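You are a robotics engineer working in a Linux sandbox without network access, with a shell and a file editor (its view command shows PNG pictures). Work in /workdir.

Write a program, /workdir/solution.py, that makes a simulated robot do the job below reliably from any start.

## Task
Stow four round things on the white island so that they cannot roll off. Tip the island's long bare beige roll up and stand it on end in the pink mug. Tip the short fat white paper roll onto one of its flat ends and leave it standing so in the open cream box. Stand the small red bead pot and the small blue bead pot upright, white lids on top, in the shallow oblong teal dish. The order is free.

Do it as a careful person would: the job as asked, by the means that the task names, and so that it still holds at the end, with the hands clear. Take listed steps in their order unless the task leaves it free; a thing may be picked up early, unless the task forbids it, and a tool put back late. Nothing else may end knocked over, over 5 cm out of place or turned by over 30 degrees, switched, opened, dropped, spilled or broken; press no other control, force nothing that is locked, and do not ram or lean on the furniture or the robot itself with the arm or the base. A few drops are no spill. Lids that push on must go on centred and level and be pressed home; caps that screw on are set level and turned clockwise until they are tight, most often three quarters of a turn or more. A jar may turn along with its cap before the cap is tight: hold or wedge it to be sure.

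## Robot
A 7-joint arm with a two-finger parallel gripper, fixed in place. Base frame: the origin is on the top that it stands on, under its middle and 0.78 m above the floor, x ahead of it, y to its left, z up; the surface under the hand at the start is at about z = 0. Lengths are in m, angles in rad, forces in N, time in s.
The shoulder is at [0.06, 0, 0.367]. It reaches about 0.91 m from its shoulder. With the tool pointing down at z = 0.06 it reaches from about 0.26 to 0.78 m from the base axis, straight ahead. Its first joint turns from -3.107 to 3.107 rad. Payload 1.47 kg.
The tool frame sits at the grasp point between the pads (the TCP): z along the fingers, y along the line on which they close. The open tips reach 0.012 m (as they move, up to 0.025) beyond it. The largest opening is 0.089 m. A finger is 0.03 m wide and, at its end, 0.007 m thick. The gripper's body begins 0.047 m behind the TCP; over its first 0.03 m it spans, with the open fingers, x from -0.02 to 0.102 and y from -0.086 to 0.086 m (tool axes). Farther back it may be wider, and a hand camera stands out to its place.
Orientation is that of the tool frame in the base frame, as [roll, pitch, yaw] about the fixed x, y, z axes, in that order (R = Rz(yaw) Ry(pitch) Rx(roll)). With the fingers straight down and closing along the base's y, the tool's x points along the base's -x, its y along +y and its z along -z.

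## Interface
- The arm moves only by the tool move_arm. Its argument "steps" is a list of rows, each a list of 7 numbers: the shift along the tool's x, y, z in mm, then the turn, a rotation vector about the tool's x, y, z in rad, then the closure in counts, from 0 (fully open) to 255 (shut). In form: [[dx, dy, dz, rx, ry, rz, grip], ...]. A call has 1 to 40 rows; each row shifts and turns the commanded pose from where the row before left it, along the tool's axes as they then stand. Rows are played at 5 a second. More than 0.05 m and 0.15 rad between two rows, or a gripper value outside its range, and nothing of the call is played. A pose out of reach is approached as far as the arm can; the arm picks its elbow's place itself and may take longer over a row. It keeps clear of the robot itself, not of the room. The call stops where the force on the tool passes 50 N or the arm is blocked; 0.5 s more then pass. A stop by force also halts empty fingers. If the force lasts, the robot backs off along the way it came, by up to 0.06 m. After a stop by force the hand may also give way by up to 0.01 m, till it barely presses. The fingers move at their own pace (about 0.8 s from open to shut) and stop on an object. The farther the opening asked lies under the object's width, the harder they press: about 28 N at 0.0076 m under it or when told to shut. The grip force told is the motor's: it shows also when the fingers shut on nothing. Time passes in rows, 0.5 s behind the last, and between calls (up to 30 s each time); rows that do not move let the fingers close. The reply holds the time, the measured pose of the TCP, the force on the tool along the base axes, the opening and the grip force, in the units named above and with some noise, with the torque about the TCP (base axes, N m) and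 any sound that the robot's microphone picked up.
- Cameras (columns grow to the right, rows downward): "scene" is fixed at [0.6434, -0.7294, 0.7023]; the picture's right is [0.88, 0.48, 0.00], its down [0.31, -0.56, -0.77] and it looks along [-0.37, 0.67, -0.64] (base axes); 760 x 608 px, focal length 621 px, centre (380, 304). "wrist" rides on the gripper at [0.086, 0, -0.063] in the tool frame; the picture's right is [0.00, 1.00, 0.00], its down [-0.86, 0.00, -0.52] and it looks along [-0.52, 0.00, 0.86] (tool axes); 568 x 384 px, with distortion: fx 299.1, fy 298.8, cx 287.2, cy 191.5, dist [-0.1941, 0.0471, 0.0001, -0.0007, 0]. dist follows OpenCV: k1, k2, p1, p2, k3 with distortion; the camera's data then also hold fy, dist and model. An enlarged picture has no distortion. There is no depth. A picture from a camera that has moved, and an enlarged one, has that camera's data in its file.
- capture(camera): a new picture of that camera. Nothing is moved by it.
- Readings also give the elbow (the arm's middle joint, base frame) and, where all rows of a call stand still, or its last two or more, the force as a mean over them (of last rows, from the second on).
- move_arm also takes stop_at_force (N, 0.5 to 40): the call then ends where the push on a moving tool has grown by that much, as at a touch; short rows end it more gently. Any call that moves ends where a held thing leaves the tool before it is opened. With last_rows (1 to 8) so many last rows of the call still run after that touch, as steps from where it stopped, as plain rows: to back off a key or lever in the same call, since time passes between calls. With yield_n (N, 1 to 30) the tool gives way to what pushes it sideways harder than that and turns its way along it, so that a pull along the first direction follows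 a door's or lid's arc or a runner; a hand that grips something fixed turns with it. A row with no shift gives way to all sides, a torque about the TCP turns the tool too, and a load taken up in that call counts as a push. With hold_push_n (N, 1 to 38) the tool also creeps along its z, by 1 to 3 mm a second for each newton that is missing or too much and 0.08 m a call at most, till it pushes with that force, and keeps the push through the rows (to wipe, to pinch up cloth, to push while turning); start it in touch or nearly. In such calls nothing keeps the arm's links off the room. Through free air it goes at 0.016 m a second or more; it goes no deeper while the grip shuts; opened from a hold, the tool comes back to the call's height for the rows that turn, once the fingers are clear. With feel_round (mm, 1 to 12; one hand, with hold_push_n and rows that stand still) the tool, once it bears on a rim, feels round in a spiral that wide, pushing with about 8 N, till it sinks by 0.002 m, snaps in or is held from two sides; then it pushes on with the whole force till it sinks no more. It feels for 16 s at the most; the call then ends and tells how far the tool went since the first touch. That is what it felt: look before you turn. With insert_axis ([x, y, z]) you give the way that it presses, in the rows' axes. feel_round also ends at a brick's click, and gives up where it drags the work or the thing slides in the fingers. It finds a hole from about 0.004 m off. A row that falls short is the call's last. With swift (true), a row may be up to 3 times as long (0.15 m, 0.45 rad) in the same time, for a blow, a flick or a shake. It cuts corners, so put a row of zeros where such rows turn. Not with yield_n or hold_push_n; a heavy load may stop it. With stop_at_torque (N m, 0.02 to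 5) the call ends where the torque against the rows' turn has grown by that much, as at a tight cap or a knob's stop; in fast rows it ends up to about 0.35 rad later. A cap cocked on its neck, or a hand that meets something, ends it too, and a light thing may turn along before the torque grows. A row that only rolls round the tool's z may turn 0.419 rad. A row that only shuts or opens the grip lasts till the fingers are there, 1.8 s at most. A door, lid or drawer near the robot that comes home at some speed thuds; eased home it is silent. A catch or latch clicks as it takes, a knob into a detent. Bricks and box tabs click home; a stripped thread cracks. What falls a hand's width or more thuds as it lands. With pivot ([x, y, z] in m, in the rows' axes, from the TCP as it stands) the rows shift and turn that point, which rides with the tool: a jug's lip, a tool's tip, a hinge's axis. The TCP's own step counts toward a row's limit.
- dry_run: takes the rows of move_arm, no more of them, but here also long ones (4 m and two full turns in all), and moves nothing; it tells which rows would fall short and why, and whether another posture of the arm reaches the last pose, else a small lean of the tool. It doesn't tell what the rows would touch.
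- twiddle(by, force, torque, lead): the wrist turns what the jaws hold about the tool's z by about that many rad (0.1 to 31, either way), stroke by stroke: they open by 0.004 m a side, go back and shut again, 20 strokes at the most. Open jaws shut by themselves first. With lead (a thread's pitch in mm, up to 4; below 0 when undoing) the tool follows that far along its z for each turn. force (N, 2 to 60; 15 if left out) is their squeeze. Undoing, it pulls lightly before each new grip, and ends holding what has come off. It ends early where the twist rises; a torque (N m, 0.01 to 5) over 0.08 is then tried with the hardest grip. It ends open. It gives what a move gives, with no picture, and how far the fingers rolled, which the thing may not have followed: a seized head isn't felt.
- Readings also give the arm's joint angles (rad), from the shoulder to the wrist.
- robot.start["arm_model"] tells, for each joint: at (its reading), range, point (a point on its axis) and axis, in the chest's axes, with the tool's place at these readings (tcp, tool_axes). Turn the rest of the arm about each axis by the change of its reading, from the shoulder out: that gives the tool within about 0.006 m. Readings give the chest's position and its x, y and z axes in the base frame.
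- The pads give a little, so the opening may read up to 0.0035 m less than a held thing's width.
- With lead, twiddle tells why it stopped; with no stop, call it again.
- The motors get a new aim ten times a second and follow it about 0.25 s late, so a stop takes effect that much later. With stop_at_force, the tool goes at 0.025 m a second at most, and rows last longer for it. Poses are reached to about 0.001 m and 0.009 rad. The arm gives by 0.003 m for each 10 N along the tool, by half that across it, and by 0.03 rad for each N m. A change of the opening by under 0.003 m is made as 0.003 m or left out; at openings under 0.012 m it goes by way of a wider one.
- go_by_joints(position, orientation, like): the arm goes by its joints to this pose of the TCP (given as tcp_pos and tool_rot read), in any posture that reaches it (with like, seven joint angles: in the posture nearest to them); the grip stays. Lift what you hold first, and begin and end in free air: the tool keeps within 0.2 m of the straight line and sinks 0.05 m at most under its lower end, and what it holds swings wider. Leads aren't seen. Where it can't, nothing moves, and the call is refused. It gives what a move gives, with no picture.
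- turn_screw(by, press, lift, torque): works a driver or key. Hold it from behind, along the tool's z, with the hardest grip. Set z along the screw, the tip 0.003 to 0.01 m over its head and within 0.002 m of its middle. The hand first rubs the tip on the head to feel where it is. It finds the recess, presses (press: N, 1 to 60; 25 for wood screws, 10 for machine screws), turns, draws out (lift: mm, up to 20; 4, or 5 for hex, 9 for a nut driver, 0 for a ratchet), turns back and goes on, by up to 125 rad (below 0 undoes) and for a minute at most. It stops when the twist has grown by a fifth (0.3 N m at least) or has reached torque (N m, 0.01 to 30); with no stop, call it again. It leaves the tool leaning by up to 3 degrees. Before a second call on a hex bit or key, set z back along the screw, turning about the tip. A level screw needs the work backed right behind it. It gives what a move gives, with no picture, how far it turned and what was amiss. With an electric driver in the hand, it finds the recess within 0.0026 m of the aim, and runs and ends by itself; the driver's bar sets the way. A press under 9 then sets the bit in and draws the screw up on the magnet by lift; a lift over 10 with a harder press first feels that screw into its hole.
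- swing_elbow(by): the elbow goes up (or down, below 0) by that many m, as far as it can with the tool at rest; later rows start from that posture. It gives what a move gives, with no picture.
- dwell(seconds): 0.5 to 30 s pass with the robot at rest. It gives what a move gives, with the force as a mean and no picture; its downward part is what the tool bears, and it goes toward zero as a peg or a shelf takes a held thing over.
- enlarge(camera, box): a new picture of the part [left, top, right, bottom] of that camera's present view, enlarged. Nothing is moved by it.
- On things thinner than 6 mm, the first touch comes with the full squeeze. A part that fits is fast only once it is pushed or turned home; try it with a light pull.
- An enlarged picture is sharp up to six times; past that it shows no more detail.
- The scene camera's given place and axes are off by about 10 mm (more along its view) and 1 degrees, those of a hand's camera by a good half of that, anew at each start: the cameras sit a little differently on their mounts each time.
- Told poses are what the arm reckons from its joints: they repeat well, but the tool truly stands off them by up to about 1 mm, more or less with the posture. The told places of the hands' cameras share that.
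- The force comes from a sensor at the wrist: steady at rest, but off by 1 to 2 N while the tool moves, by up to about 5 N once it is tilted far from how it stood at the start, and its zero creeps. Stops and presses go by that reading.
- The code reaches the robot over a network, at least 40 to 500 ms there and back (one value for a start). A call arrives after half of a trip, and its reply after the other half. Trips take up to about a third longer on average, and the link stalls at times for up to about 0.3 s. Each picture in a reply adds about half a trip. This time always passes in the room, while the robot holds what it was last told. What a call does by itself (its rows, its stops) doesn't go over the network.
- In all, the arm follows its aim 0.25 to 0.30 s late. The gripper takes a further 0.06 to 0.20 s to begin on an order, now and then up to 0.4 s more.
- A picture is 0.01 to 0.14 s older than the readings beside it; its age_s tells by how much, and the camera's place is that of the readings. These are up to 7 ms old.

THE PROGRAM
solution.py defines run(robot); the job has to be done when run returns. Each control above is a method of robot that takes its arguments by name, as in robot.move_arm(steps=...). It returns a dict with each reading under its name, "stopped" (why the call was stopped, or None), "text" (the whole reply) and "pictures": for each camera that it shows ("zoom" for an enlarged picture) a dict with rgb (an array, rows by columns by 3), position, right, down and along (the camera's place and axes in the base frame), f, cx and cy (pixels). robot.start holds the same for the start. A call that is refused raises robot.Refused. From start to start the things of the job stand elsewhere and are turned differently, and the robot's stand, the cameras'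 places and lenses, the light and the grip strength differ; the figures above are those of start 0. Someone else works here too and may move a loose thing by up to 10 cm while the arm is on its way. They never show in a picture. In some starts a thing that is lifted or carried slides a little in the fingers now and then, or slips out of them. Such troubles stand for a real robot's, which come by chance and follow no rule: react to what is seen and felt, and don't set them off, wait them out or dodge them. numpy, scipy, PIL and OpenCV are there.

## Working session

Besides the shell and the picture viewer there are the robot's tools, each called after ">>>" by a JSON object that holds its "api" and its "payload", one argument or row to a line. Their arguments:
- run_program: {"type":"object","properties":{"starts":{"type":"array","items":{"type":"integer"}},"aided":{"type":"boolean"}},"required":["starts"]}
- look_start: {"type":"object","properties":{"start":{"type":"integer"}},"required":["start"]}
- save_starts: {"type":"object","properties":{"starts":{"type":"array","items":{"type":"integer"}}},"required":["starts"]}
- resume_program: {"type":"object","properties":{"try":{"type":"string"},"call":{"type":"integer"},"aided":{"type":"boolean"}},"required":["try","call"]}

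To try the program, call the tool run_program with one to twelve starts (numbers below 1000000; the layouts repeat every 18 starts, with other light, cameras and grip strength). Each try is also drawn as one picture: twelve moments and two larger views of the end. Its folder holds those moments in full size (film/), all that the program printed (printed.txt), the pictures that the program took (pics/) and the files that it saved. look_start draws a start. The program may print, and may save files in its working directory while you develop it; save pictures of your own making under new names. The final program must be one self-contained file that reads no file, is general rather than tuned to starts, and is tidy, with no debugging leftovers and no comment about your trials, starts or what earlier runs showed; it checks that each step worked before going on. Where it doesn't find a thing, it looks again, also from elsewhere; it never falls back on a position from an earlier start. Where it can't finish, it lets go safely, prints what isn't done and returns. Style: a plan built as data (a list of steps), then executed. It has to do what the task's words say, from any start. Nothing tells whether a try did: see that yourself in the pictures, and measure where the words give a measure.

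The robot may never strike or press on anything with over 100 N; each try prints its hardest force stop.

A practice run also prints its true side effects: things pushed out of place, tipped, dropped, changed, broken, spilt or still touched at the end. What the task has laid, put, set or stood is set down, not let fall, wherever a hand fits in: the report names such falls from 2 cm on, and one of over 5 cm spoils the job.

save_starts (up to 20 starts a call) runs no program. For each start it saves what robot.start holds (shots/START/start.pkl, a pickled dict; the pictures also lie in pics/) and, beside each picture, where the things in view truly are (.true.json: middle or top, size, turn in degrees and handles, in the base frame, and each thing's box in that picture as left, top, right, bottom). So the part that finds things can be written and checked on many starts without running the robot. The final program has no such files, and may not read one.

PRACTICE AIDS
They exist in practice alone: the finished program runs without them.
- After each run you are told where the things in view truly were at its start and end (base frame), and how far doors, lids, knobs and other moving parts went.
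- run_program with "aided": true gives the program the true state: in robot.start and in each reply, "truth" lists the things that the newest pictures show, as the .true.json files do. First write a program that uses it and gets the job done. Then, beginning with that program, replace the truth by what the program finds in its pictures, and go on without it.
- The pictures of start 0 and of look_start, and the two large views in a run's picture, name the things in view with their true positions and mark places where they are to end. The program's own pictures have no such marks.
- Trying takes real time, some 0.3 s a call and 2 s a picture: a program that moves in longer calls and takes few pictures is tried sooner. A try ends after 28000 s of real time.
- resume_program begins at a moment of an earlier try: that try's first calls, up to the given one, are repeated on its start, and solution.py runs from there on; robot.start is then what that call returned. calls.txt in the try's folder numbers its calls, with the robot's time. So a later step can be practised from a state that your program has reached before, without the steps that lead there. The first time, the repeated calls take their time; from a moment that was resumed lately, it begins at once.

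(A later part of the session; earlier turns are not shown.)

>>> {"api": "run_program", "payload": {
  "starts": [108,109,110,111,112,113],
  "aided": false
}}

```text
start 108: the program ran to its end; ended at 244 s after 150 calls; force stops 0; side effects: none; picture: runs/025_start108/film.png
truly, at the start (base frame, m): bracelet roll middle [0.277, 0.308, 0.021], turned 155.0 degrees; mug middle [0.469, -0.008, 0.048], turned -132.0 degrees; till roll middle [0.626, -0.004, 0.033], turned -134.0 degrees; small gift box middle [0.513, -0.151, 0.023], turned -71.0 degrees; sealed bead pot middle [0.381, -0.129, 0.032], turned -123.0 degrees; sorting dish middle [0.334, -0.335, 0.013], turned 4.0 degrees; sealed bead pot middle [0.219, -0.245, 0.032], turned 34.0 degrees; hat stretcher block middle [0.796, 0.259, 0.182], slid to 0.0 (shut -0.022, open 0.0); sunglasses middle [0.699, -0.136, 0.024], turned 57.0 degrees
truly, at the end (base frame, m): bracelet roll middle [0.479, 0.006, 0.142], turned 73.0 degrees; mug middle [0.469, -0.008, 0.048], turned -132.0 degrees; till roll middle [0.51, -0.151, 0.044], turned 175.0 degrees; small gift box middle [0.513, -0.151, 0.023], turned -71.0 degrees; sealed bead pot middle [0.3, -0.338, 0.037], turned -146.0 degrees; sorting dish middle [0.334, -0.335, 0.013], turned 4.0 degrees; sealed bead pot middle [0.373, -0.332, 0.037], turned 66.0 degrees; hat stretcher block middle [0.796, 0.259, 0.182], slid to 0.0 (shut -0.022, open 0.0); sunglasses middle [0.699, -0.136, 0.024], turned 57.0 degrees; earring holder middle [0.821, -0.03, 0.02], turned 35.0 degrees; hat stretcher crank middle [0.896, 0.086, 0.032], turned to 0.0 degrees (shut 0.0, open 360.0)
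truly, parts that move: hat stretcher block slides from -22 (shut) to 0 (open) mm: 0 at the start, 0 to 0 on the way, 0 at the end; hat stretcher crank turns from 0 (shut) to 360 (open) degrees: 0 at the start, 0 to 0 on the way, 0 at the end

start 109: the program ran to its end; ended at 225 s after 149 calls; force stops 0; side effects: none; picture: runs/025_start109/film.png
truly, at the start (base frame, m): bracelet roll middle [0.79, -0.138, 0.021], turned 117.0 degrees; mug middle [0.526, -0.288, 0.048], turned -176.0 degrees; till roll middle [0.647, -0.254, 0.033], turned 82.0 degrees; small gift box middle [0.482, -0.149, 0.023], turned 74.0 degrees; sealed bead pot middle [0.762, 0.311, 0.032], turned -50.0 degrees; sorting dish middle [0.468, 0.03, 0.013], turned 20.0 degrees; sealed bead pot middle [0.658, -0.016, 0.032], turned 90.0 degrees; sunglasses middle [0.36, -0.148, 0.024], turned -78.0 degrees; bangle middle [0.29, 0.044, 0.013], turned -146.0 degrees; bangle middle [0.295, 0.131, 0.013], turned -108.0 degrees; bangle middle [0.206, 0.043, 0.013], turned 155.0 degrees; earring holder middle [0.348, -0.31, 0.02], turned -100.0 degrees; bangle tray middle [0.25, 0.13, 0.013], turned -90.0 degrees; small gift box lid middle [0.2, -0.24, 0.039], turned -96.0 degrees; bangle middle [0.292, 0.211, 0.013], turned -142.0 degrees; bangle middle [0.204, 0.128, 0.013], turned 162.0 degrees
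truly, at the end (base frame, m): bracelet roll middle [0.544, -0.285, 0.142], turned -116.0 degrees; mug middle [0.526, -0.288, 0.048], turned -176.0 degrees; till roll middle [0.483, -0.149, 0.044], turned 29.0 degrees; small gift box middle [0.482, -0.149, 0.023], turned 74.0 degrees; sealed bead pot middle [0.503, 0.044, 0.037], turned 178.0 degrees; sorting dish middle [0.468, 0.03, 0.013], turned 20.0 degrees; sealed bead pot middle [0.428, 0.019, 0.037], turned 100.0 degrees; earring holder middle [0.348, -0.31, 0.02], turned -100.0 degrees; sunglasses middle [0.36, -0.148, 0.024], turned -78.0 degrees; hat stretcher block middle [0.57, -0.496, 0.182], slid to 0.0 (shut -0.022, open 0.0); hat stretcher crank middle [0.377, -0.445, 0.032], turned to 0.0 degrees (shut 0.0, open 360.0); small gift box lid middle [0.2, -0.24, 0.039], turned -96.0 degrees; small gift box middle [0.2, -0.24, 0.023], turned -96.0 degrees; tagging gun middle [0.192, -0.499, 0.014], turned -70.0 degrees; tagging gun trigger middle [0.181, -0.493, 0.014], slid to -0.0 (shut 0.0, open 0.01); bangle middle [0.29, 0.044, 0.013], turned -146.0 degrees
truly, parts that move: hat stretcher block slides from -22 (shut) to 0 (open) mm: 0 at the start, 0 to 0 on the way, 0 at the end; hat stretcher crank turns from 0 (shut) to 360 (open) degrees: 0 at the start, 0 to 0 on the way, 0 at the end; snap press lever turns from 0 (shut) to 48 (open) degrees: -0 at the start, -0 to -0 on the way, -0 at the end; hat stretcher nut slides from -1 (shut) to 26 (open) mm: 0 at the start, 0 to 0 on the way, 0 at the end; tagging gun trigger slides from 0 (shut) to 10 (open) mm: -0 at the start, -0 to -0 on the way, -0 at the end
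blue pot: it is not where it was

start 110: the program ran to its end; ended at 234 s after 147 calls; force stops 0; side effects: none; picture: runs/025_start110/film.png
truly, at the start (base frame, m): bracelet roll middle [-0.013, 0.498, 0.021], turned 100.0 degrees; mug middle [0.353, 0.391, 0.048], turned -79.0 degrees; till roll middle [0.232, 0.454, 0.033], turned 82.0 degrees; small gift box middle [0.482, 0.404, 0.023], turned 171.0 degrees; sealed bead pot middle [0.311, 0.186, 0.032], turned -106.0 degrees; sorting dish middle [0.474, -0.004, 0.013], turned -46.0 degrees; sealed bead pot middle [0.296, 0.269, 0.032], turned 160.0 degrees; hat stretcher block middle [0.38, 0.746, 0.182], slid to 0.0 (shut -0.022, open 0.0)
truly, at the end (base frame, m): bracelet roll middle [0.343, 0.417, 0.142], turned -33.0 degrees; mug middle [0.353, 0.391, 0.048], turned -78.0 degrees; till roll middle [0.481, 0.41, 0.044], turned -85.0 degrees; small gift box middle [0.482, 0.404, 0.023], turned 171.0 degrees; sealed bead pot middle [0.446, 0.025, 0.037], turned -142.0 degrees; sorting dish middle [0.474, -0.004, 0.013], turned -46.0 degrees; sealed bead pot middle [0.5, -0.034, 0.037], turned 103.0 degrees
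truly, parts that move: hat stretcher block slides from -22 (shut) to 0 (open) mm: 0 at the start, 0 to 0 on the way, 0 at the end; hat stretcher crank turns from 0 (shut) to 360 (open) degrees: 0 at the start, 0 to 0 on the way, 0 at the end; hat stretcher nut slides from -1 (shut) to 26 (open) mm: 0 at the start, 0 to 0 on the way, 0 at the end

start 111: the program ran to its end; ended at 312 s after 197 calls; force stops 0; side effects: none; picture: runs/025_start111/film.png
truly, at the start (base frame, m): bracelet roll middle [0.908, 0.052, 0.021], turned 121.0 degrees; mug middle [0.642, -0.053, 0.048], turned 134.0 degrees; till roll middle [0.656, 0.104, 0.033], turned -56.0 degrees; small gift box middle [0.476, 0.181, 0.023], turned -122.0 degrees; sealed bead pot middle [0.694, 0.224, 0.032], turned 81.0 degrees; sorting dish middle [0.457, 0.478, 0.013], turned 169.0 degrees; sealed bead pot middle [0.596, 0.336, 0.032], turned 108.0 degrees; bangle middle [0.29, 0.244, 0.013], turned -146.0 degrees; bangle middle [0.295, 0.331, 0.013], turned -108.0 degrees; sunglasses middle [0.36, 0.052, 0.024], turned -78.0 degrees; bangle middle [0.292, 0.411, 0.013], turned -142.0 degrees; bangle tray middle [0.25, 0.33, 0.013], turned -90.0 degrees; bangle middle [0.206, 0.243, 0.013], turned 155.0 degrees; bangle middle [0.204, 0.328, 0.013], turned 162.0 degrees; bangle middle [0.205, 0.415, 0.013], turned -154.0 degrees
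truly, at the end (base frame, m): bracelet roll middle [0.655, -0.065, 0.142], turned 132.0 degrees; mug middle [0.642, -0.053, 0.048], turned 134.0 degrees; till roll middle [0.475, 0.181, 0.044], turned 4.0 degrees; small gift box middle [0.476, 0.181, 0.023], turned -122.0 degrees; sealed bead pot middle [0.495, 0.469, 0.037], turned 102.0 degrees; sorting dish middle [0.457, 0.478, 0.013], turned 169.0 degrees; sealed bead pot middle [0.42, 0.484, 0.037], turned 128.0 degrees; bangle middle [0.292, 0.411, 0.013], turned -142.0 degrees; bangle middle [0.295, 0.331, 0.013], turned -108.0 degrees; bangle tray middle [0.25, 0.33, 0.013], turned -90.0 degrees; bangle middle [0.205, 0.415, 0.013], turned -154.0 degrees; bangle middle [0.29, 0.244, 0.013], turned -146.0 degrees; bangle middle [0.204, 0.328, 0.013], turned 162.0 degrees
truly, parts that move: hat stretcher block slides from -22 (shut) to 0 (open) mm: 0 at the start, 0 to 0 on the way, 0 at the end; hat stretcher crank turns from 0 (shut) to 360 (open) degrees: 0 at the start, 0 to 0 on the way, 0 at the end
blue pot: it is not between the fingers

start 112: the program ran to its end; ended at 229 s after 148 calls; force stops 0; side effects: none; picture: runs/025_start112/film.png
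truly, at the start (base frame, m): bracelet roll middle [0.025, 0.409, 0.021], turned 136.0 degrees; mug middle [0.418, 0.509, 0.048], turned -130.0 degrees; till roll middle [0.346, 0.378, 0.033], turned -72.0 degrees; small gift box middle [0.419, 0.231, 0.023], turned -9.0 degrees; sealed bead pot middle [0.28, -0.084, 0.032], turned 136.0 degrees; sorting dish middle [0.394, 0.049, 0.013], turned 21.0 degrees; sealed bead pot middle [0.373, -0.137, 0.032], turned 61.0 degrees; sunglasses middle [0.59, 0.398, 0.024], turned 102.0 degrees; hat stretcher block middle [0.38, 0.746, 0.182], slid to 0.0 (shut -0.022, open 0.0)
truly, at the end (base frame, m): bracelet roll middle [0.425, 0.521, 0.142], turned -11.0 degrees; mug middle [0.418, 0.509, 0.048], turned -130.0 degrees; till roll middle [0.42, 0.231, 0.044], turned -3.0 degrees; small gift box middle [0.419, 0.231, 0.023], turned -9.0 degrees; sealed bead pot middle [0.357, 0.036, 0.037], turned 158.0 degrees; sorting dish middle [0.394, 0.049, 0.013], turned 21.0 degrees; sealed bead pot middle [0.429, 0.062, 0.037], turned 71.0 degrees; bangle middle [0.658, 0.039, 0.013], turned 38.0 degrees; bangle middle [0.655, 0.119, 0.013], turned 72.0 degrees; bangle tray middle [0.7, 0.12, 0.013], turned 90.0 degrees; bangle middle [0.66, 0.207, 0.013], turned 34.0 degrees; bangle middle [0.745, 0.035, 0.013], turned 27.0 degrees; bangle middle [0.746, 0.122, 0.013], turned -18.0 degrees
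truly, parts that move: hat stretcher block slides from -22 (shut) to 0 (open) mm: 0 at the start, 0 to 0 on the way, 0 at the end; hat stretcher crank turns from 0 (shut) to 360 (open) degrees: 0 at the start, 0 to 0 on the way, 0 at the end; tagging gun trigger slides from 0 (shut) to 10 (open) mm: -0 at the start, -0 to -0 on the way, -0 at the end

start 113: the program ran to its end; ended at 260 s after 146 calls; force stops 0; side effects: none; picture: runs/025_start113/film.png
truly, at the start (base frame, m): bracelet roll middle [0.656, -0.472, 0.021], turned -106.0 degrees; mug middle [0.353, -0.48, 0.048], turned 167.0 degrees; till roll middle [0.624, -0.271, 0.033], turned 18.0 degrees; small gift box middle [0.49, -0.187, 0.023], turned 142.0 degrees; sealed bead pot middle [0.723, -0.249, 0.032], turned -36.0 degrees; sorting dish middle [0.699, -0.007, 0.013], turned 177.0 degrees; sealed bead pot middle [0.774, -0.149, 0.032], turned 3.0 degrees; bangle middle [0.377, -0.033, 0.013], turned 169.0 degrees; bangle middle [0.443, 0.026, 0.013], turned -153.0 degrees; bangle tray middle [0.41, 0.057, 0.013], turned -135.0 degrees; bangle middle [0.497, 0.085, 0.013], turned 173.0 degrees; bangle middle [0.318, 0.026, 0.013], turned 110.0 degrees; bangle middle [0.376, 0.088, 0.013], turned 117.0 degrees; sunglasses middle [0.291, -0.218, 0.024], turned -123.0 degrees; bangle middle [0.438, 0.149, 0.013], turned 162.0 degrees
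truly, at the end (base frame, m): bracelet roll middle [0.373, -0.479, 0.142], turned 76.0 degrees; mug middle [0.353, -0.48, 0.048], turned 167.0 degrees; till roll middle [0.49, -0.183, 0.044], turned -90.0 degrees; small gift box middle [0.49, -0.187, 0.023], turned 142.0 degrees; sealed bead pot middle [0.736, -0.009, 0.037], turned -10.0 degrees; sorting dish middle [0.699, -0.007, 0.013], turned 177.0 degrees; sealed bead pot middle [0.657, -0.004, 0.037], turned -7.0 degrees; bangle middle [0.438, 0.149, 0.013], turned 162.0 degrees; bangle middle [0.497, 0.085, 0.013], turned 173.0 degrees; bangle middle [0.443, 0.026, 0.013], turned -153.0 degrees; bangle middle [0.376, 0.088, 0.013], turned 117.0 degrees; bangle tray middle [0.41, 0.057, 0.013], turned -135.0 degrees
truly, parts that move: hat stretcher block slides from -22 (shut) to 0 (open) mm: 0 at the start, 0 to 0 on the way, 0 at the end; hat stretcher crank turns from 0 (shut) to 360 (open) degrees: 0 at the start, 0 to 0 on the way, 0 at the end
```

View /workdir/runs/025_start110/film.png

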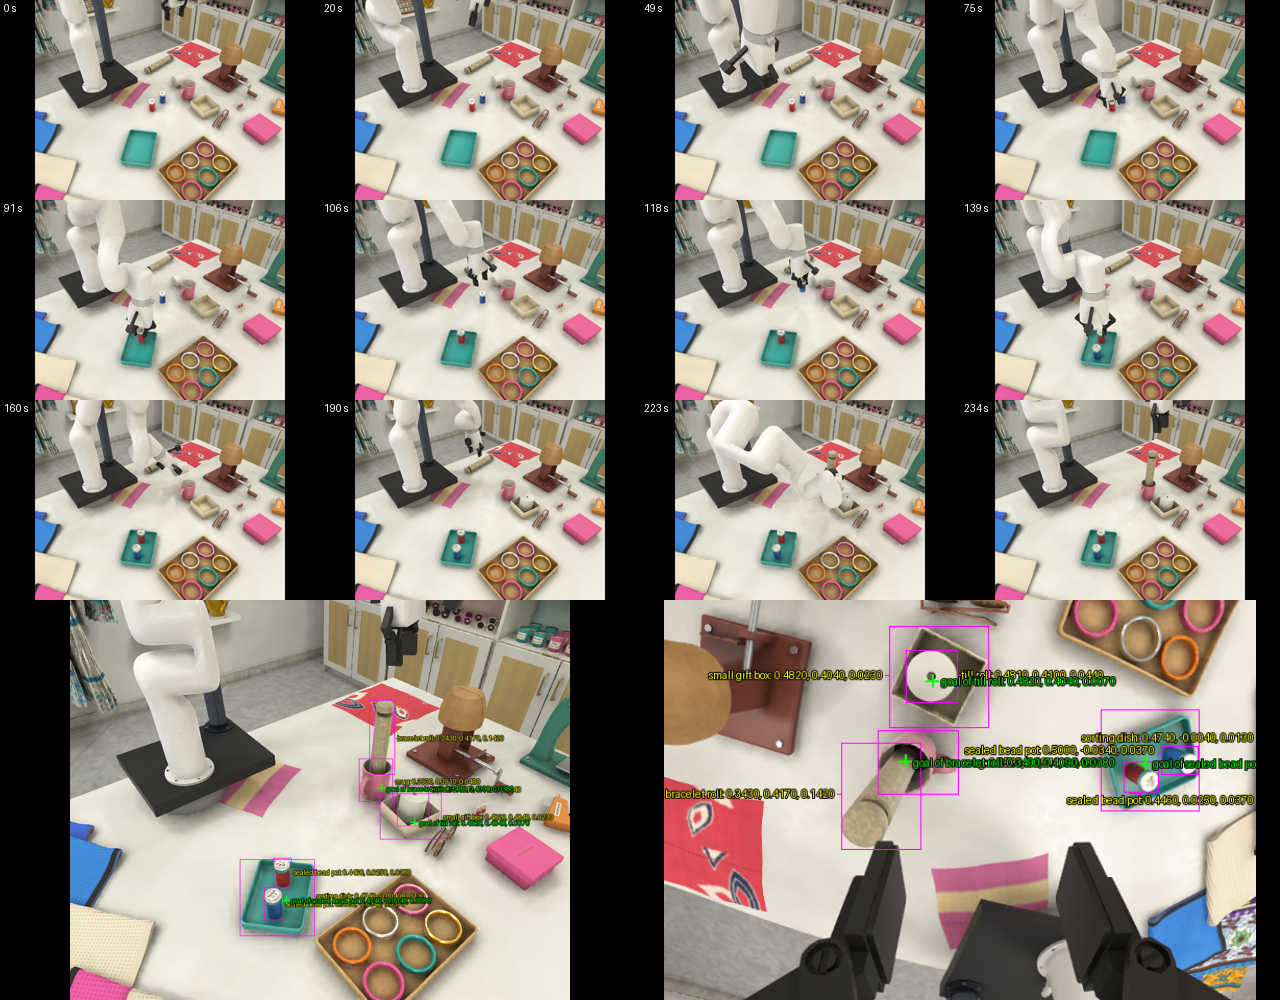

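>>> {"api": "run_program", "payload": {
  "starts": [114,115,116,117,118,119],
  "aided": false
}}

```text
start 114: the program ran to its end; ended at 228 s after 145 calls; force stops 0; side effects: none; picture: runs/026_start114/film.png
truly, at the start (base frame, m): bracelet roll middle [0.588, -0.619, 0.021], turned -59.0 degrees; mug middle [0.383, -0.473, 0.048], turned -48.0 degrees; till roll middle [0.546, -0.363, 0.033], turned -69.0 degrees; small gift box middle [0.429, -0.256, 0.023], turned 49.0 degrees; sealed bead pot middle [0.624, -0.247, 0.032], turned -143.0 degrees; sorting dish middle [0.699, -0.111, 0.013], turned -101.0 degrees; sealed bead pot middle [0.74, 0.057, 0.032], turned 90.0 degrees; bangle middle [0.377, -0.033, 0.013], turned 169.0 degrees; bangle middle [0.443, 0.026, 0.013], turned -153.0 degrees; sunglasses middle [0.291, -0.218, 0.024], turned -123.0 degrees; bangle tray middle [0.41, 0.057, 0.013], turned -135.0 degrees; bangle middle [0.318, 0.026, 0.013], turned 110.0 degrees; bangle middle [0.497, 0.085, 0.013], turned 173.0 degrees; bangle middle [0.376, 0.088, 0.013], turned 117.0 degrees; bangle middle [0.438, 0.149, 0.013], turned 162.0 degrees
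truly, at the end (base frame, m): bracelet roll middle [0.364, -0.464, 0.142], turned 151.0 degrees; mug middle [0.383, -0.473, 0.048], turned -48.0 degrees; till roll middle [0.428, -0.255, 0.044], turned -81.0 degrees; small gift box middle [0.429, -0.256, 0.023], turned 49.0 degrees; sealed bead pot middle [0.691, -0.15, 0.037], turned -124.0 degrees; sorting dish middle [0.699, -0.111, 0.013], turned -101.0 degrees; sealed bead pot middle [0.709, -0.071, 0.037], turned 86.0 degrees; hat stretcher block middle [0.194, -0.612, 0.182], slid to 0.0 (shut -0.022, open 0.0)
truly, parts that move: hat stretcher block slides from -22 (shut) to 0 (open) mm: 0 at the start, 0 to 0 on the way, 0 at the end; hat stretcher crank turns from 0 (shut) to 360 (open) degrees: 0 at the start, 0 to 0 on the way, 0 at the end

start 115: the program ran to its end; ended at 294 s after 154 calls; force stops 0; side effects: none; picture: runs/026_start115/film.png
truly, at the start (base frame, m): bracelet roll middle [0.136, -0.182, 0.021], turned 49.0 degrees; mug middle [0.301, 0.237, 0.048], turned 78.0 degrees; till roll middle [0.387, -0.028, 0.033], turned 83.0 degrees; small gift box middle [0.517, 0.077, 0.023], turned 45.0 degrees; sealed bead pot middle [0.373, 0.103, 0.032], turned 156.0 degrees; sorting dish middle [0.668, -0.238, 0.013], turned -153.0 degrees; sealed bead pot middle [0.486, -0.187, 0.032], turned 151.0 degrees; sunglasses middle [0.49, 0.274, 0.024], turned 147.0 degrees; small gift box lid middle [0.537, 0.453, 0.039], turned 129.0 degrees; earring holder middle [0.383, 0.397, 0.02], turned 125.0 degrees; small gift box middle [0.537, 0.453, 0.023], turned 129.0 degrees; bangle middle [0.674, 0.188, 0.013], turned 79.0 degrees; bangle middle [0.733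, 0.248, 0.013], turned 20.0 degrees; hat stretcher crank middle [0.267, 0.472, 0.032], turned to 0.0 degrees (shut 0.0, open 360.0); hat stretcher block middle [0.095, 0.372, 0.182], slid to 0.0 (shut -0.022, open 0.0); bangle middle [0.733, 0.123, 0.013], turned 117.0 degrees
truly, at the end (base frame, m): bracelet roll middle [0.297, 0.221, 0.142], turned -85.0 degrees; mug middle [0.301, 0.237, 0.048], turned 78.0 degrees; till roll middle [0.517, 0.078, 0.044], turned -77.0 degrees; small gift box middle [0.517, 0.077, 0.023], turned 45.0 degrees; sealed bead pot middle [0.632, -0.256, 0.037], turned 111.0 degrees; sorting dish middle [0.668, -0.238, 0.013], turned -153.0 degrees; sealed bead pot middle [0.699, -0.221, 0.037], turned 155.0 degrees; silk neckerchief middle [0.291, -0.266, 0.0], its own corners [[0.447, -0.186, 0.001], [0.22, -0.112, 0.001], [0.143, -0.341, 0.001], [0.37, -0.415, 0.001]], 100% lying open
truly, parts that move: hat stretcher crank turns from 0 (shut) to 360 (open) degrees: 0 at the start, 0 to 0 on the way, 0 at the end; hat stretcher block slides from -22 (shut) to 0 (open) mm: 0 at the start, 0 to 0 on the way, 0 at the end; snap press lever turns from 0 (shut) to 48 (open) degrees: -0 at the start, -0 to -0 on the way, -0 at the end
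red pot: the arm finds no clear way

start 116: the program ran to its end; ended at 242 s after 150 calls; force stops 0; side effects: none; picture: runs/026_start116/film.png
truly, at the start (base frame, m): bracelet roll middle [0.043, -0.239, 0.021], turned -146.0 degrees; mug middle [0.019, 0.332, 0.048], turned -95.0 degrees; till roll middle [0.31, 0.105, 0.033], turned 175.0 degrees; small gift box middle [0.198, 0.25, 0.023], turned 12.0 degrees; sealed bead pot middle [0.305, 0.19, 0.032], turned -41.0 degrees; sorting dish middle [0.439, 0.303, 0.013], turned -180.0 degrees; sealed bead pot middle [0.497, 0.062, 0.032], turned 107.0 degrees; silk neckerchief middle [0.344, -0.132, 0.0], its own corners [[0.398, 0.034, 0.001], [0.184, -0.074, 0.001], [0.292, -0.29, 0.001], [0.505, -0.182, 0.001]], 100% lying open
truly, at the end (base frame, m): bracelet roll middle [0.024, 0.35, 0.142], turned -114.0 degrees; mug middle [0.019, 0.332, 0.048], turned -95.0 degrees; till roll middle [0.197, 0.247, 0.044], turned 77.0 degrees; small gift box middle [0.198, 0.25, 0.023], turned 12.0 degrees; sealed bead pot middle [0.402, 0.302, 0.037], turned -82.0 degrees; sorting dish middle [0.439, 0.303, 0.013], turned -180.0 degrees; sealed bead pot middle [0.476, 0.304, 0.037], turned 121.0 degrees; silk neckerchief middle [0.344, -0.132, 0.0], its own corners [[0.398, 0.034, 0.001], [0.184, -0.074, 0.001], [0.292, -0.29, 0.001], [0.505, -0.182, 0.001]], 100% lying open; bangle middle [0.382, 0.455, 0.013], turned 162.0 degrees; bangle middle [0.462, 0.458, 0.013], turned 128.0 degrees; bangle middle [0.294, 0.46, 0.013], turned 124.0 degrees
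truly, parts that move: hat stretcher block slides from -22 (shut) to 0 (open) mm: 0 at the start, 0 to 0 on the way, 0 at the end; hat stretcher crank turns from 0 (shut) to 360 (open) degrees: 0 at the start, 0 to 0 on the way, 0 at the end; hat stretcher nut slides from -1 (shut) to 26 (open) mm: 0 at the start, 0 to 0 on the way, 0 at the end; tagging gun trigger slides from 0 (shut) to 10 (open) mm: -0 at the start, -0 to -0 on the way, -0 at the end

start 117: the program ran to its end; ended at 306 s after 172 calls; force stops 0; side effects: none; picture: runs/026_start117/film.png
truly, at the start (base frame, m): bracelet roll middle [0.451, -0.703, 0.021], turned 133.0 degrees; mug middle [0.54, -0.512, 0.048], turned -72.0 degrees; till roll middle [0.539, -0.226, 0.033], turned 139.0 degrees; small gift box middle [0.373, -0.286, 0.023], turned 46.0 degrees; sealed bead pot middle [0.767, -0.204, 0.032], turned -26.0 degrees; sorting dish middle [0.618, -0.099, 0.013], turned 49.0 degrees; sealed bead pot middle [0.735, -0.021, 0.032], turned -107.0 degrees; earring holder middle [0.169, -0.324, 0.02], turned -145.0 degrees; small gift box lid middle [0.113, -0.17, 0.039], turned -141.0 degrees; hat stretcher crank middle [0.094, -0.44, 0.032], turned to 0.0 degrees (shut 0.0, open 360.0); hat stretcher block middle [0.194, -0.612, 0.182], slid to 0.0 (shut -0.022, open 0.0); sunglasses middle [0.291, -0.218, 0.024], turned -123.0 degrees; small gift box middle [0.113, -0.17, 0.023], turned -141.0 degrees; tagging gun middle [-0.075, -0.347, 0.014], turned -115.0 degrees; snap press lever middle [-0.143, -0.55, 0.32], turned to -0.0 degrees (shut 0.0, open 48.0); tagging gun trigger middle [-0.079, -0.335, 0.014], slid to -0.0 (shut 0.0, open 0.01)
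truly, at the end (base frame, m): bracelet roll middle [0.536, -0.492, 0.142], turned 35.0 degrees; mug middle [0.54, -0.512, 0.048], turned -72.0 degrees; till roll middle [0.37, -0.287, 0.044], turned -162.0 degrees; small gift box middle [0.373, -0.286, 0.023], turned 46.0 degrees; sealed bead pot middle [0.639, -0.073, 0.037], turned 10.0 degrees; sorting dish middle [0.618, -0.099, 0.013], turned 49.0 degrees; sealed bead pot middle [0.593, -0.127, 0.037], turned -103.0 degrees; hat stretcher block middle [0.194, -0.612, 0.182], slid to 0.0 (shut -0.022, open 0.0)
truly, parts that move: hat stretcher crank turns from 0 (shut) to 360 (open) degrees: 0 at the start, 0 to 0 on the way, 0 at the end; hat stretcher block slides from -22 (shut) to 0 (open) mm: 0 at the start, 0 to 0 on the way, 0 at the end; snap press lever turns from 0 (shut) to 48 (open) degrees: -0 at the start, -0 to -0 on the way, -0 at the end; tagging gun trigger slides from 0 (shut) to 10 (open) mm: -0 at the start, -0 to -0 on the way, -0 at the end; hat stretcher nut slides from -1 (shut) to 26 (open) mm: 0 at the start, 0 to 0 on the way, 0 at the end
blue pot: it has slipped out of the fingers

start 118: the program ran to its end; ended at 253 s after 148 calls; force stops 0; side effects: none; picture: runs/026_start118/film.png
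truly, at the start (base frame, m): bracelet roll middle [0.008, 0.299, 0.021], turned -157.0 degrees; mug middle [0.374, 0.582, 0.048], turned 175.0 degrees; till roll middle [0.181, 0.476, 0.033], turned 3.0 degrees; small gift box middle [0.36, 0.376, 0.023], turned 80.0 degrees; sealed bead pot middle [0.33, 0.2, 0.032], turned -26.0 degrees; sorting dish middle [0.39, -0.075, 0.013], turned -169.0 degrees; sealed bead pot middle [0.316, 0.07, 0.032], turned 140.0 degrees; hat stretcher block middle [0.38, 0.746, 0.182], slid to 0.0 (shut -0.022, open 0.0); sunglasses middle [0.59, 0.398, 0.024], turned 102.0 degrees
truly, at the end (base frame, m): bracelet roll middle [0.393, 0.581, 0.142], turned 11.0 degrees; mug middle [0.374, 0.582, 0.048], turned 175.0 degrees; till roll middle [0.362, 0.376, 0.044], turned 0.0 degrees; small gift box middle [0.36, 0.376, 0.023], turned 80.0 degrees; sealed bead pot middle [0.353, -0.081, 0.037], turned -117.0 degrees; sorting dish middle [0.39, -0.075, 0.013], turned -169.0 degrees; sealed bead pot middle [0.43, -0.066, 0.037], turned 129.0 degrees; kanga towel middle [0.367, -0.487, 0.009], its own corners [[0.431, -0.355, 0.003], [0.515, -0.359, 0.003], [0.352, -0.553, 0.014], [0.206, -0.47, 0.014]], 48% lying open; kanga towel middle [0.574, -0.483, 0.01], its own corners [[0.645, -0.354, 0.002], [0.729, -0.363, 0.003], [0.556, -0.547, 0.019], [0.414, -0.458, 0.019]], 48% lying open; kanga towel middle [0.683, -0.403, 0.014], its own corners [[0.747, -0.272, 0.003], [0.831, -0.276, 0.003], [0.669, -0.469, 0.026], [0.521, -0.387, 0.017]], 48% lying open; bangle middle [0.658, 0.039, 0.013], turned 38.0 degrees
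truly, parts that move: hat stretcher block slides from -22 (shut) to 0 (open) mm: 0 at the start, 0 to 0 on the way, 0 at the end; hat stretcher crank turns from 0 (shut) to 360 (open) degrees: 0 at the start, 0 to 0 on the way, 0 at the end; hat stretcher nut slides from -1 (shut) to 26 (open) mm: 0 at the start, 0 to 0 on the way, 0 at the end

start 119: the program ran to its end; ended at 299 s after 170 calls; force stops 0; side effects: none; picture: runs/026_start119/film.png
truly, at the start (base frame, m): bracelet roll middle [0.707, -0.555, 0.021], turned -97.0 degrees; mug middle [0.478, -0.357, 0.048], turned 156.0 degrees; till roll middle [0.595, -0.283, 0.033], turned 167.0 degrees; small gift box middle [0.496, -0.17, 0.023], turned -35.0 degrees; sealed bead pot middle [0.664, -0.193, 0.032], turned 15.0 degrees; sorting dish middle [0.624, -0.046, 0.013], turned 61.0 degrees; sealed bead pot middle [0.866, -0.014, 0.032], turned -113.0 degrees; sunglasses middle [0.327, -0.182, 0.024], turned -123.0 degrees; bangle middle [0.413, 0.003, 0.013], turned 169.0 degrees; bangle middle [0.478, 0.061, 0.013], turned -153.0 degrees; earring holder middle [0.204, -0.288, 0.02], turned -145.0 degrees; bangle middle [0.353, 0.062, 0.013], turned 110.0 degrees; small gift box lid middle [0.149, -0.134, 0.039], turned -141.0 degrees; bangle tray middle [0.445, 0.092, 0.013], turned -135.0 degrees
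truly, at the end (base frame, m): bracelet roll middle [0.493, -0.367, 0.142], turned 89.0 degrees; mug middle [0.478, -0.357, 0.048], turned 156.0 degrees; till roll middle [0.494, -0.171, 0.044], turned -147.0 degrees; small gift box middle [0.496, -0.17, 0.023], turned -35.0 degrees; sealed bead pot middle [0.607, -0.08, 0.037], turned -12.0 degrees; sorting dish middle [0.624, -0.046, 0.013], turned 61.0 degrees; sealed bead pot middle [0.642, -0.016, 0.037], turned -83.0 degrees; hat stretcher block middle [0.229, -0.577, 0.182], slid to 0.0 (shut -0.022, open 0.0); sunglasses middle [0.327, -0.182, 0.024], turned -123.0 degrees
truly, parts that move: hat stretcher block slides from -22 (shut) to 0 (open) mm: 0 at the start, 0 to 0 on the way, 0 at the end; snap press lever turns from 0 (shut) to 48 (open) degrees: -0 at the start, -0 to -0 on the way, -0 at the end; snap press ram slides from 0 (shut) to 40 (open) mm: -0 at the start, -0 to -0 on the way, -0 at the end; hat stretcher crank turns from 0 (shut) to 360 (open) degrees: 0 at the start, 0 to 0 on the way, 0 at the end
```

```bash
cd /workdir && ls runs/026_start115 runs/026_start115/film runs/026_start115/pics | head -90; cat runs/026_start115/calls.txt | cut -c1-200 | head -70
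```

```text
runs/026_start115:
calls.txt
film
film.png
pics
printed.txt
solution.py

runs/026_start115/film:
00_0s.png
01_32s.png
02_53s.png
03_93s.png
04_107s.png
05_126s.png
06_141s.png
07_165s.png
08_191s.png
09_238s.png
10_262s.png
11_294s.png

runs/026_start115/pics:
000_scene.json
000_scene.png
000_wrist.json
000_wrist.png
004_wrist.json
004_wrist.png
006_wrist.json
006_wrist.png
010_wrist.json
010_wrist.png
012_wrist.json
012_wrist.png
013_scene.json
013_scene.png
019_wrist.json
019_wrist.png
025_wrist.json
025_wrist.png
028_wrist.json
028_wrist.png
030_wrist.json
030_wrist.png
031_scene.json
031_scene.png
043_scene.json
043_scene.png
044_wrist.json
044_wrist.png
048_scene.json
048_scene.png
049_wrist.json
049_wrist.png
055_scene.json
055_scene.png
056_wrist.json
056_wrist.png
060_scene.json
060_scene.png
061_wrist.json
061_wrist.png
066_scene.json
066_scene.png
067_wrist.json
067_wrist.png
071_scene.json
071_scene.png
072_wrist.json
072_wrist.png
076_scene.json
076_scene.png
077_wrist.json
077_wrist.png
080_scene.json
080_scene.png
081_wrist.json
081_wrist.png
086_scene.json
086_scene.png
087_wrist.json
087_wrist.png
091_scene.json
091_scene.png
092_wrist.json
092_wrist.png
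097_scene.json
097_scene.png
098_wrist.json
1 3.4 s move_arm
2 5.9 s go_by_joints
3 6.2 s capture
4 8.8 s go_by_joints
5 9.1 s capture
6 11.8 s go_by_joints
7 13.3 s go_by_joints
8 13.6 s capture
9 15.9 s go_by_joints
10 16.2 s capture
11 16.8 s capture
12 32.5 s go_by_joints
13 33.9 s go_by_joints
14 35.7 s go_by_joints
15 37.4 s go_by_joints
16 37.7 s capture
17 40.8 s go_by_joints
18 43.3 s go_by_joints
19 45.4 s go_by_joints
20 45.7 s capture
21 49.1 s go_by_joints
22 49.5 s capture
23 52.0 s go_by_joints
24 52.4 s capture
25 52.9 s capture
26 73.0 s move_arm
27 74.9 s go_by_joints
28 76.4 s go_by_joints
29 77.9 s go_by_joints
30 79.4 s go_by_joints
31 80.8 s go_by_joints
32 84.2 s move_arm
33 85.4 s go_by_joints
34 85.7 s capture
35 86.2 s capture
36 87.8 s move_arm
37 92.5 s move_arm
38 92.8 s capture
39 93.4 s capture
40 95.6 s move_arm
41 96.8 s move_arm
42 98.1 s move_arm
43 101.1 s move_arm
44 101.5 s capture
45 102.0 s capture
46 105.2 s go_by_joints
47 107.4 s go_by_joints
48 107.8 s capture
49 108.3 s capture
50 111.2 s move_arm
51 114.3 s move_arm
52 118.1 s move_arm
53 118.4 s capture
54 119.0 s capture
55 121.5 s move_arm
56 126.1 s move_arm
57 126.5 s capture
58 127.0 s capture
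59 131.3 s move_arm
60 133.2 s go_by_joints
61 133.6 s capture
62 134.1 s capture
63 135.7 s move_arm
64 140.2 s move_arm
65 140.5 s capture
66 141.1 s capture
67 143.0 s move_arm
68 144.3 s move_arm
69 145.5 s move_arm
70 147.8 s move_arm
```

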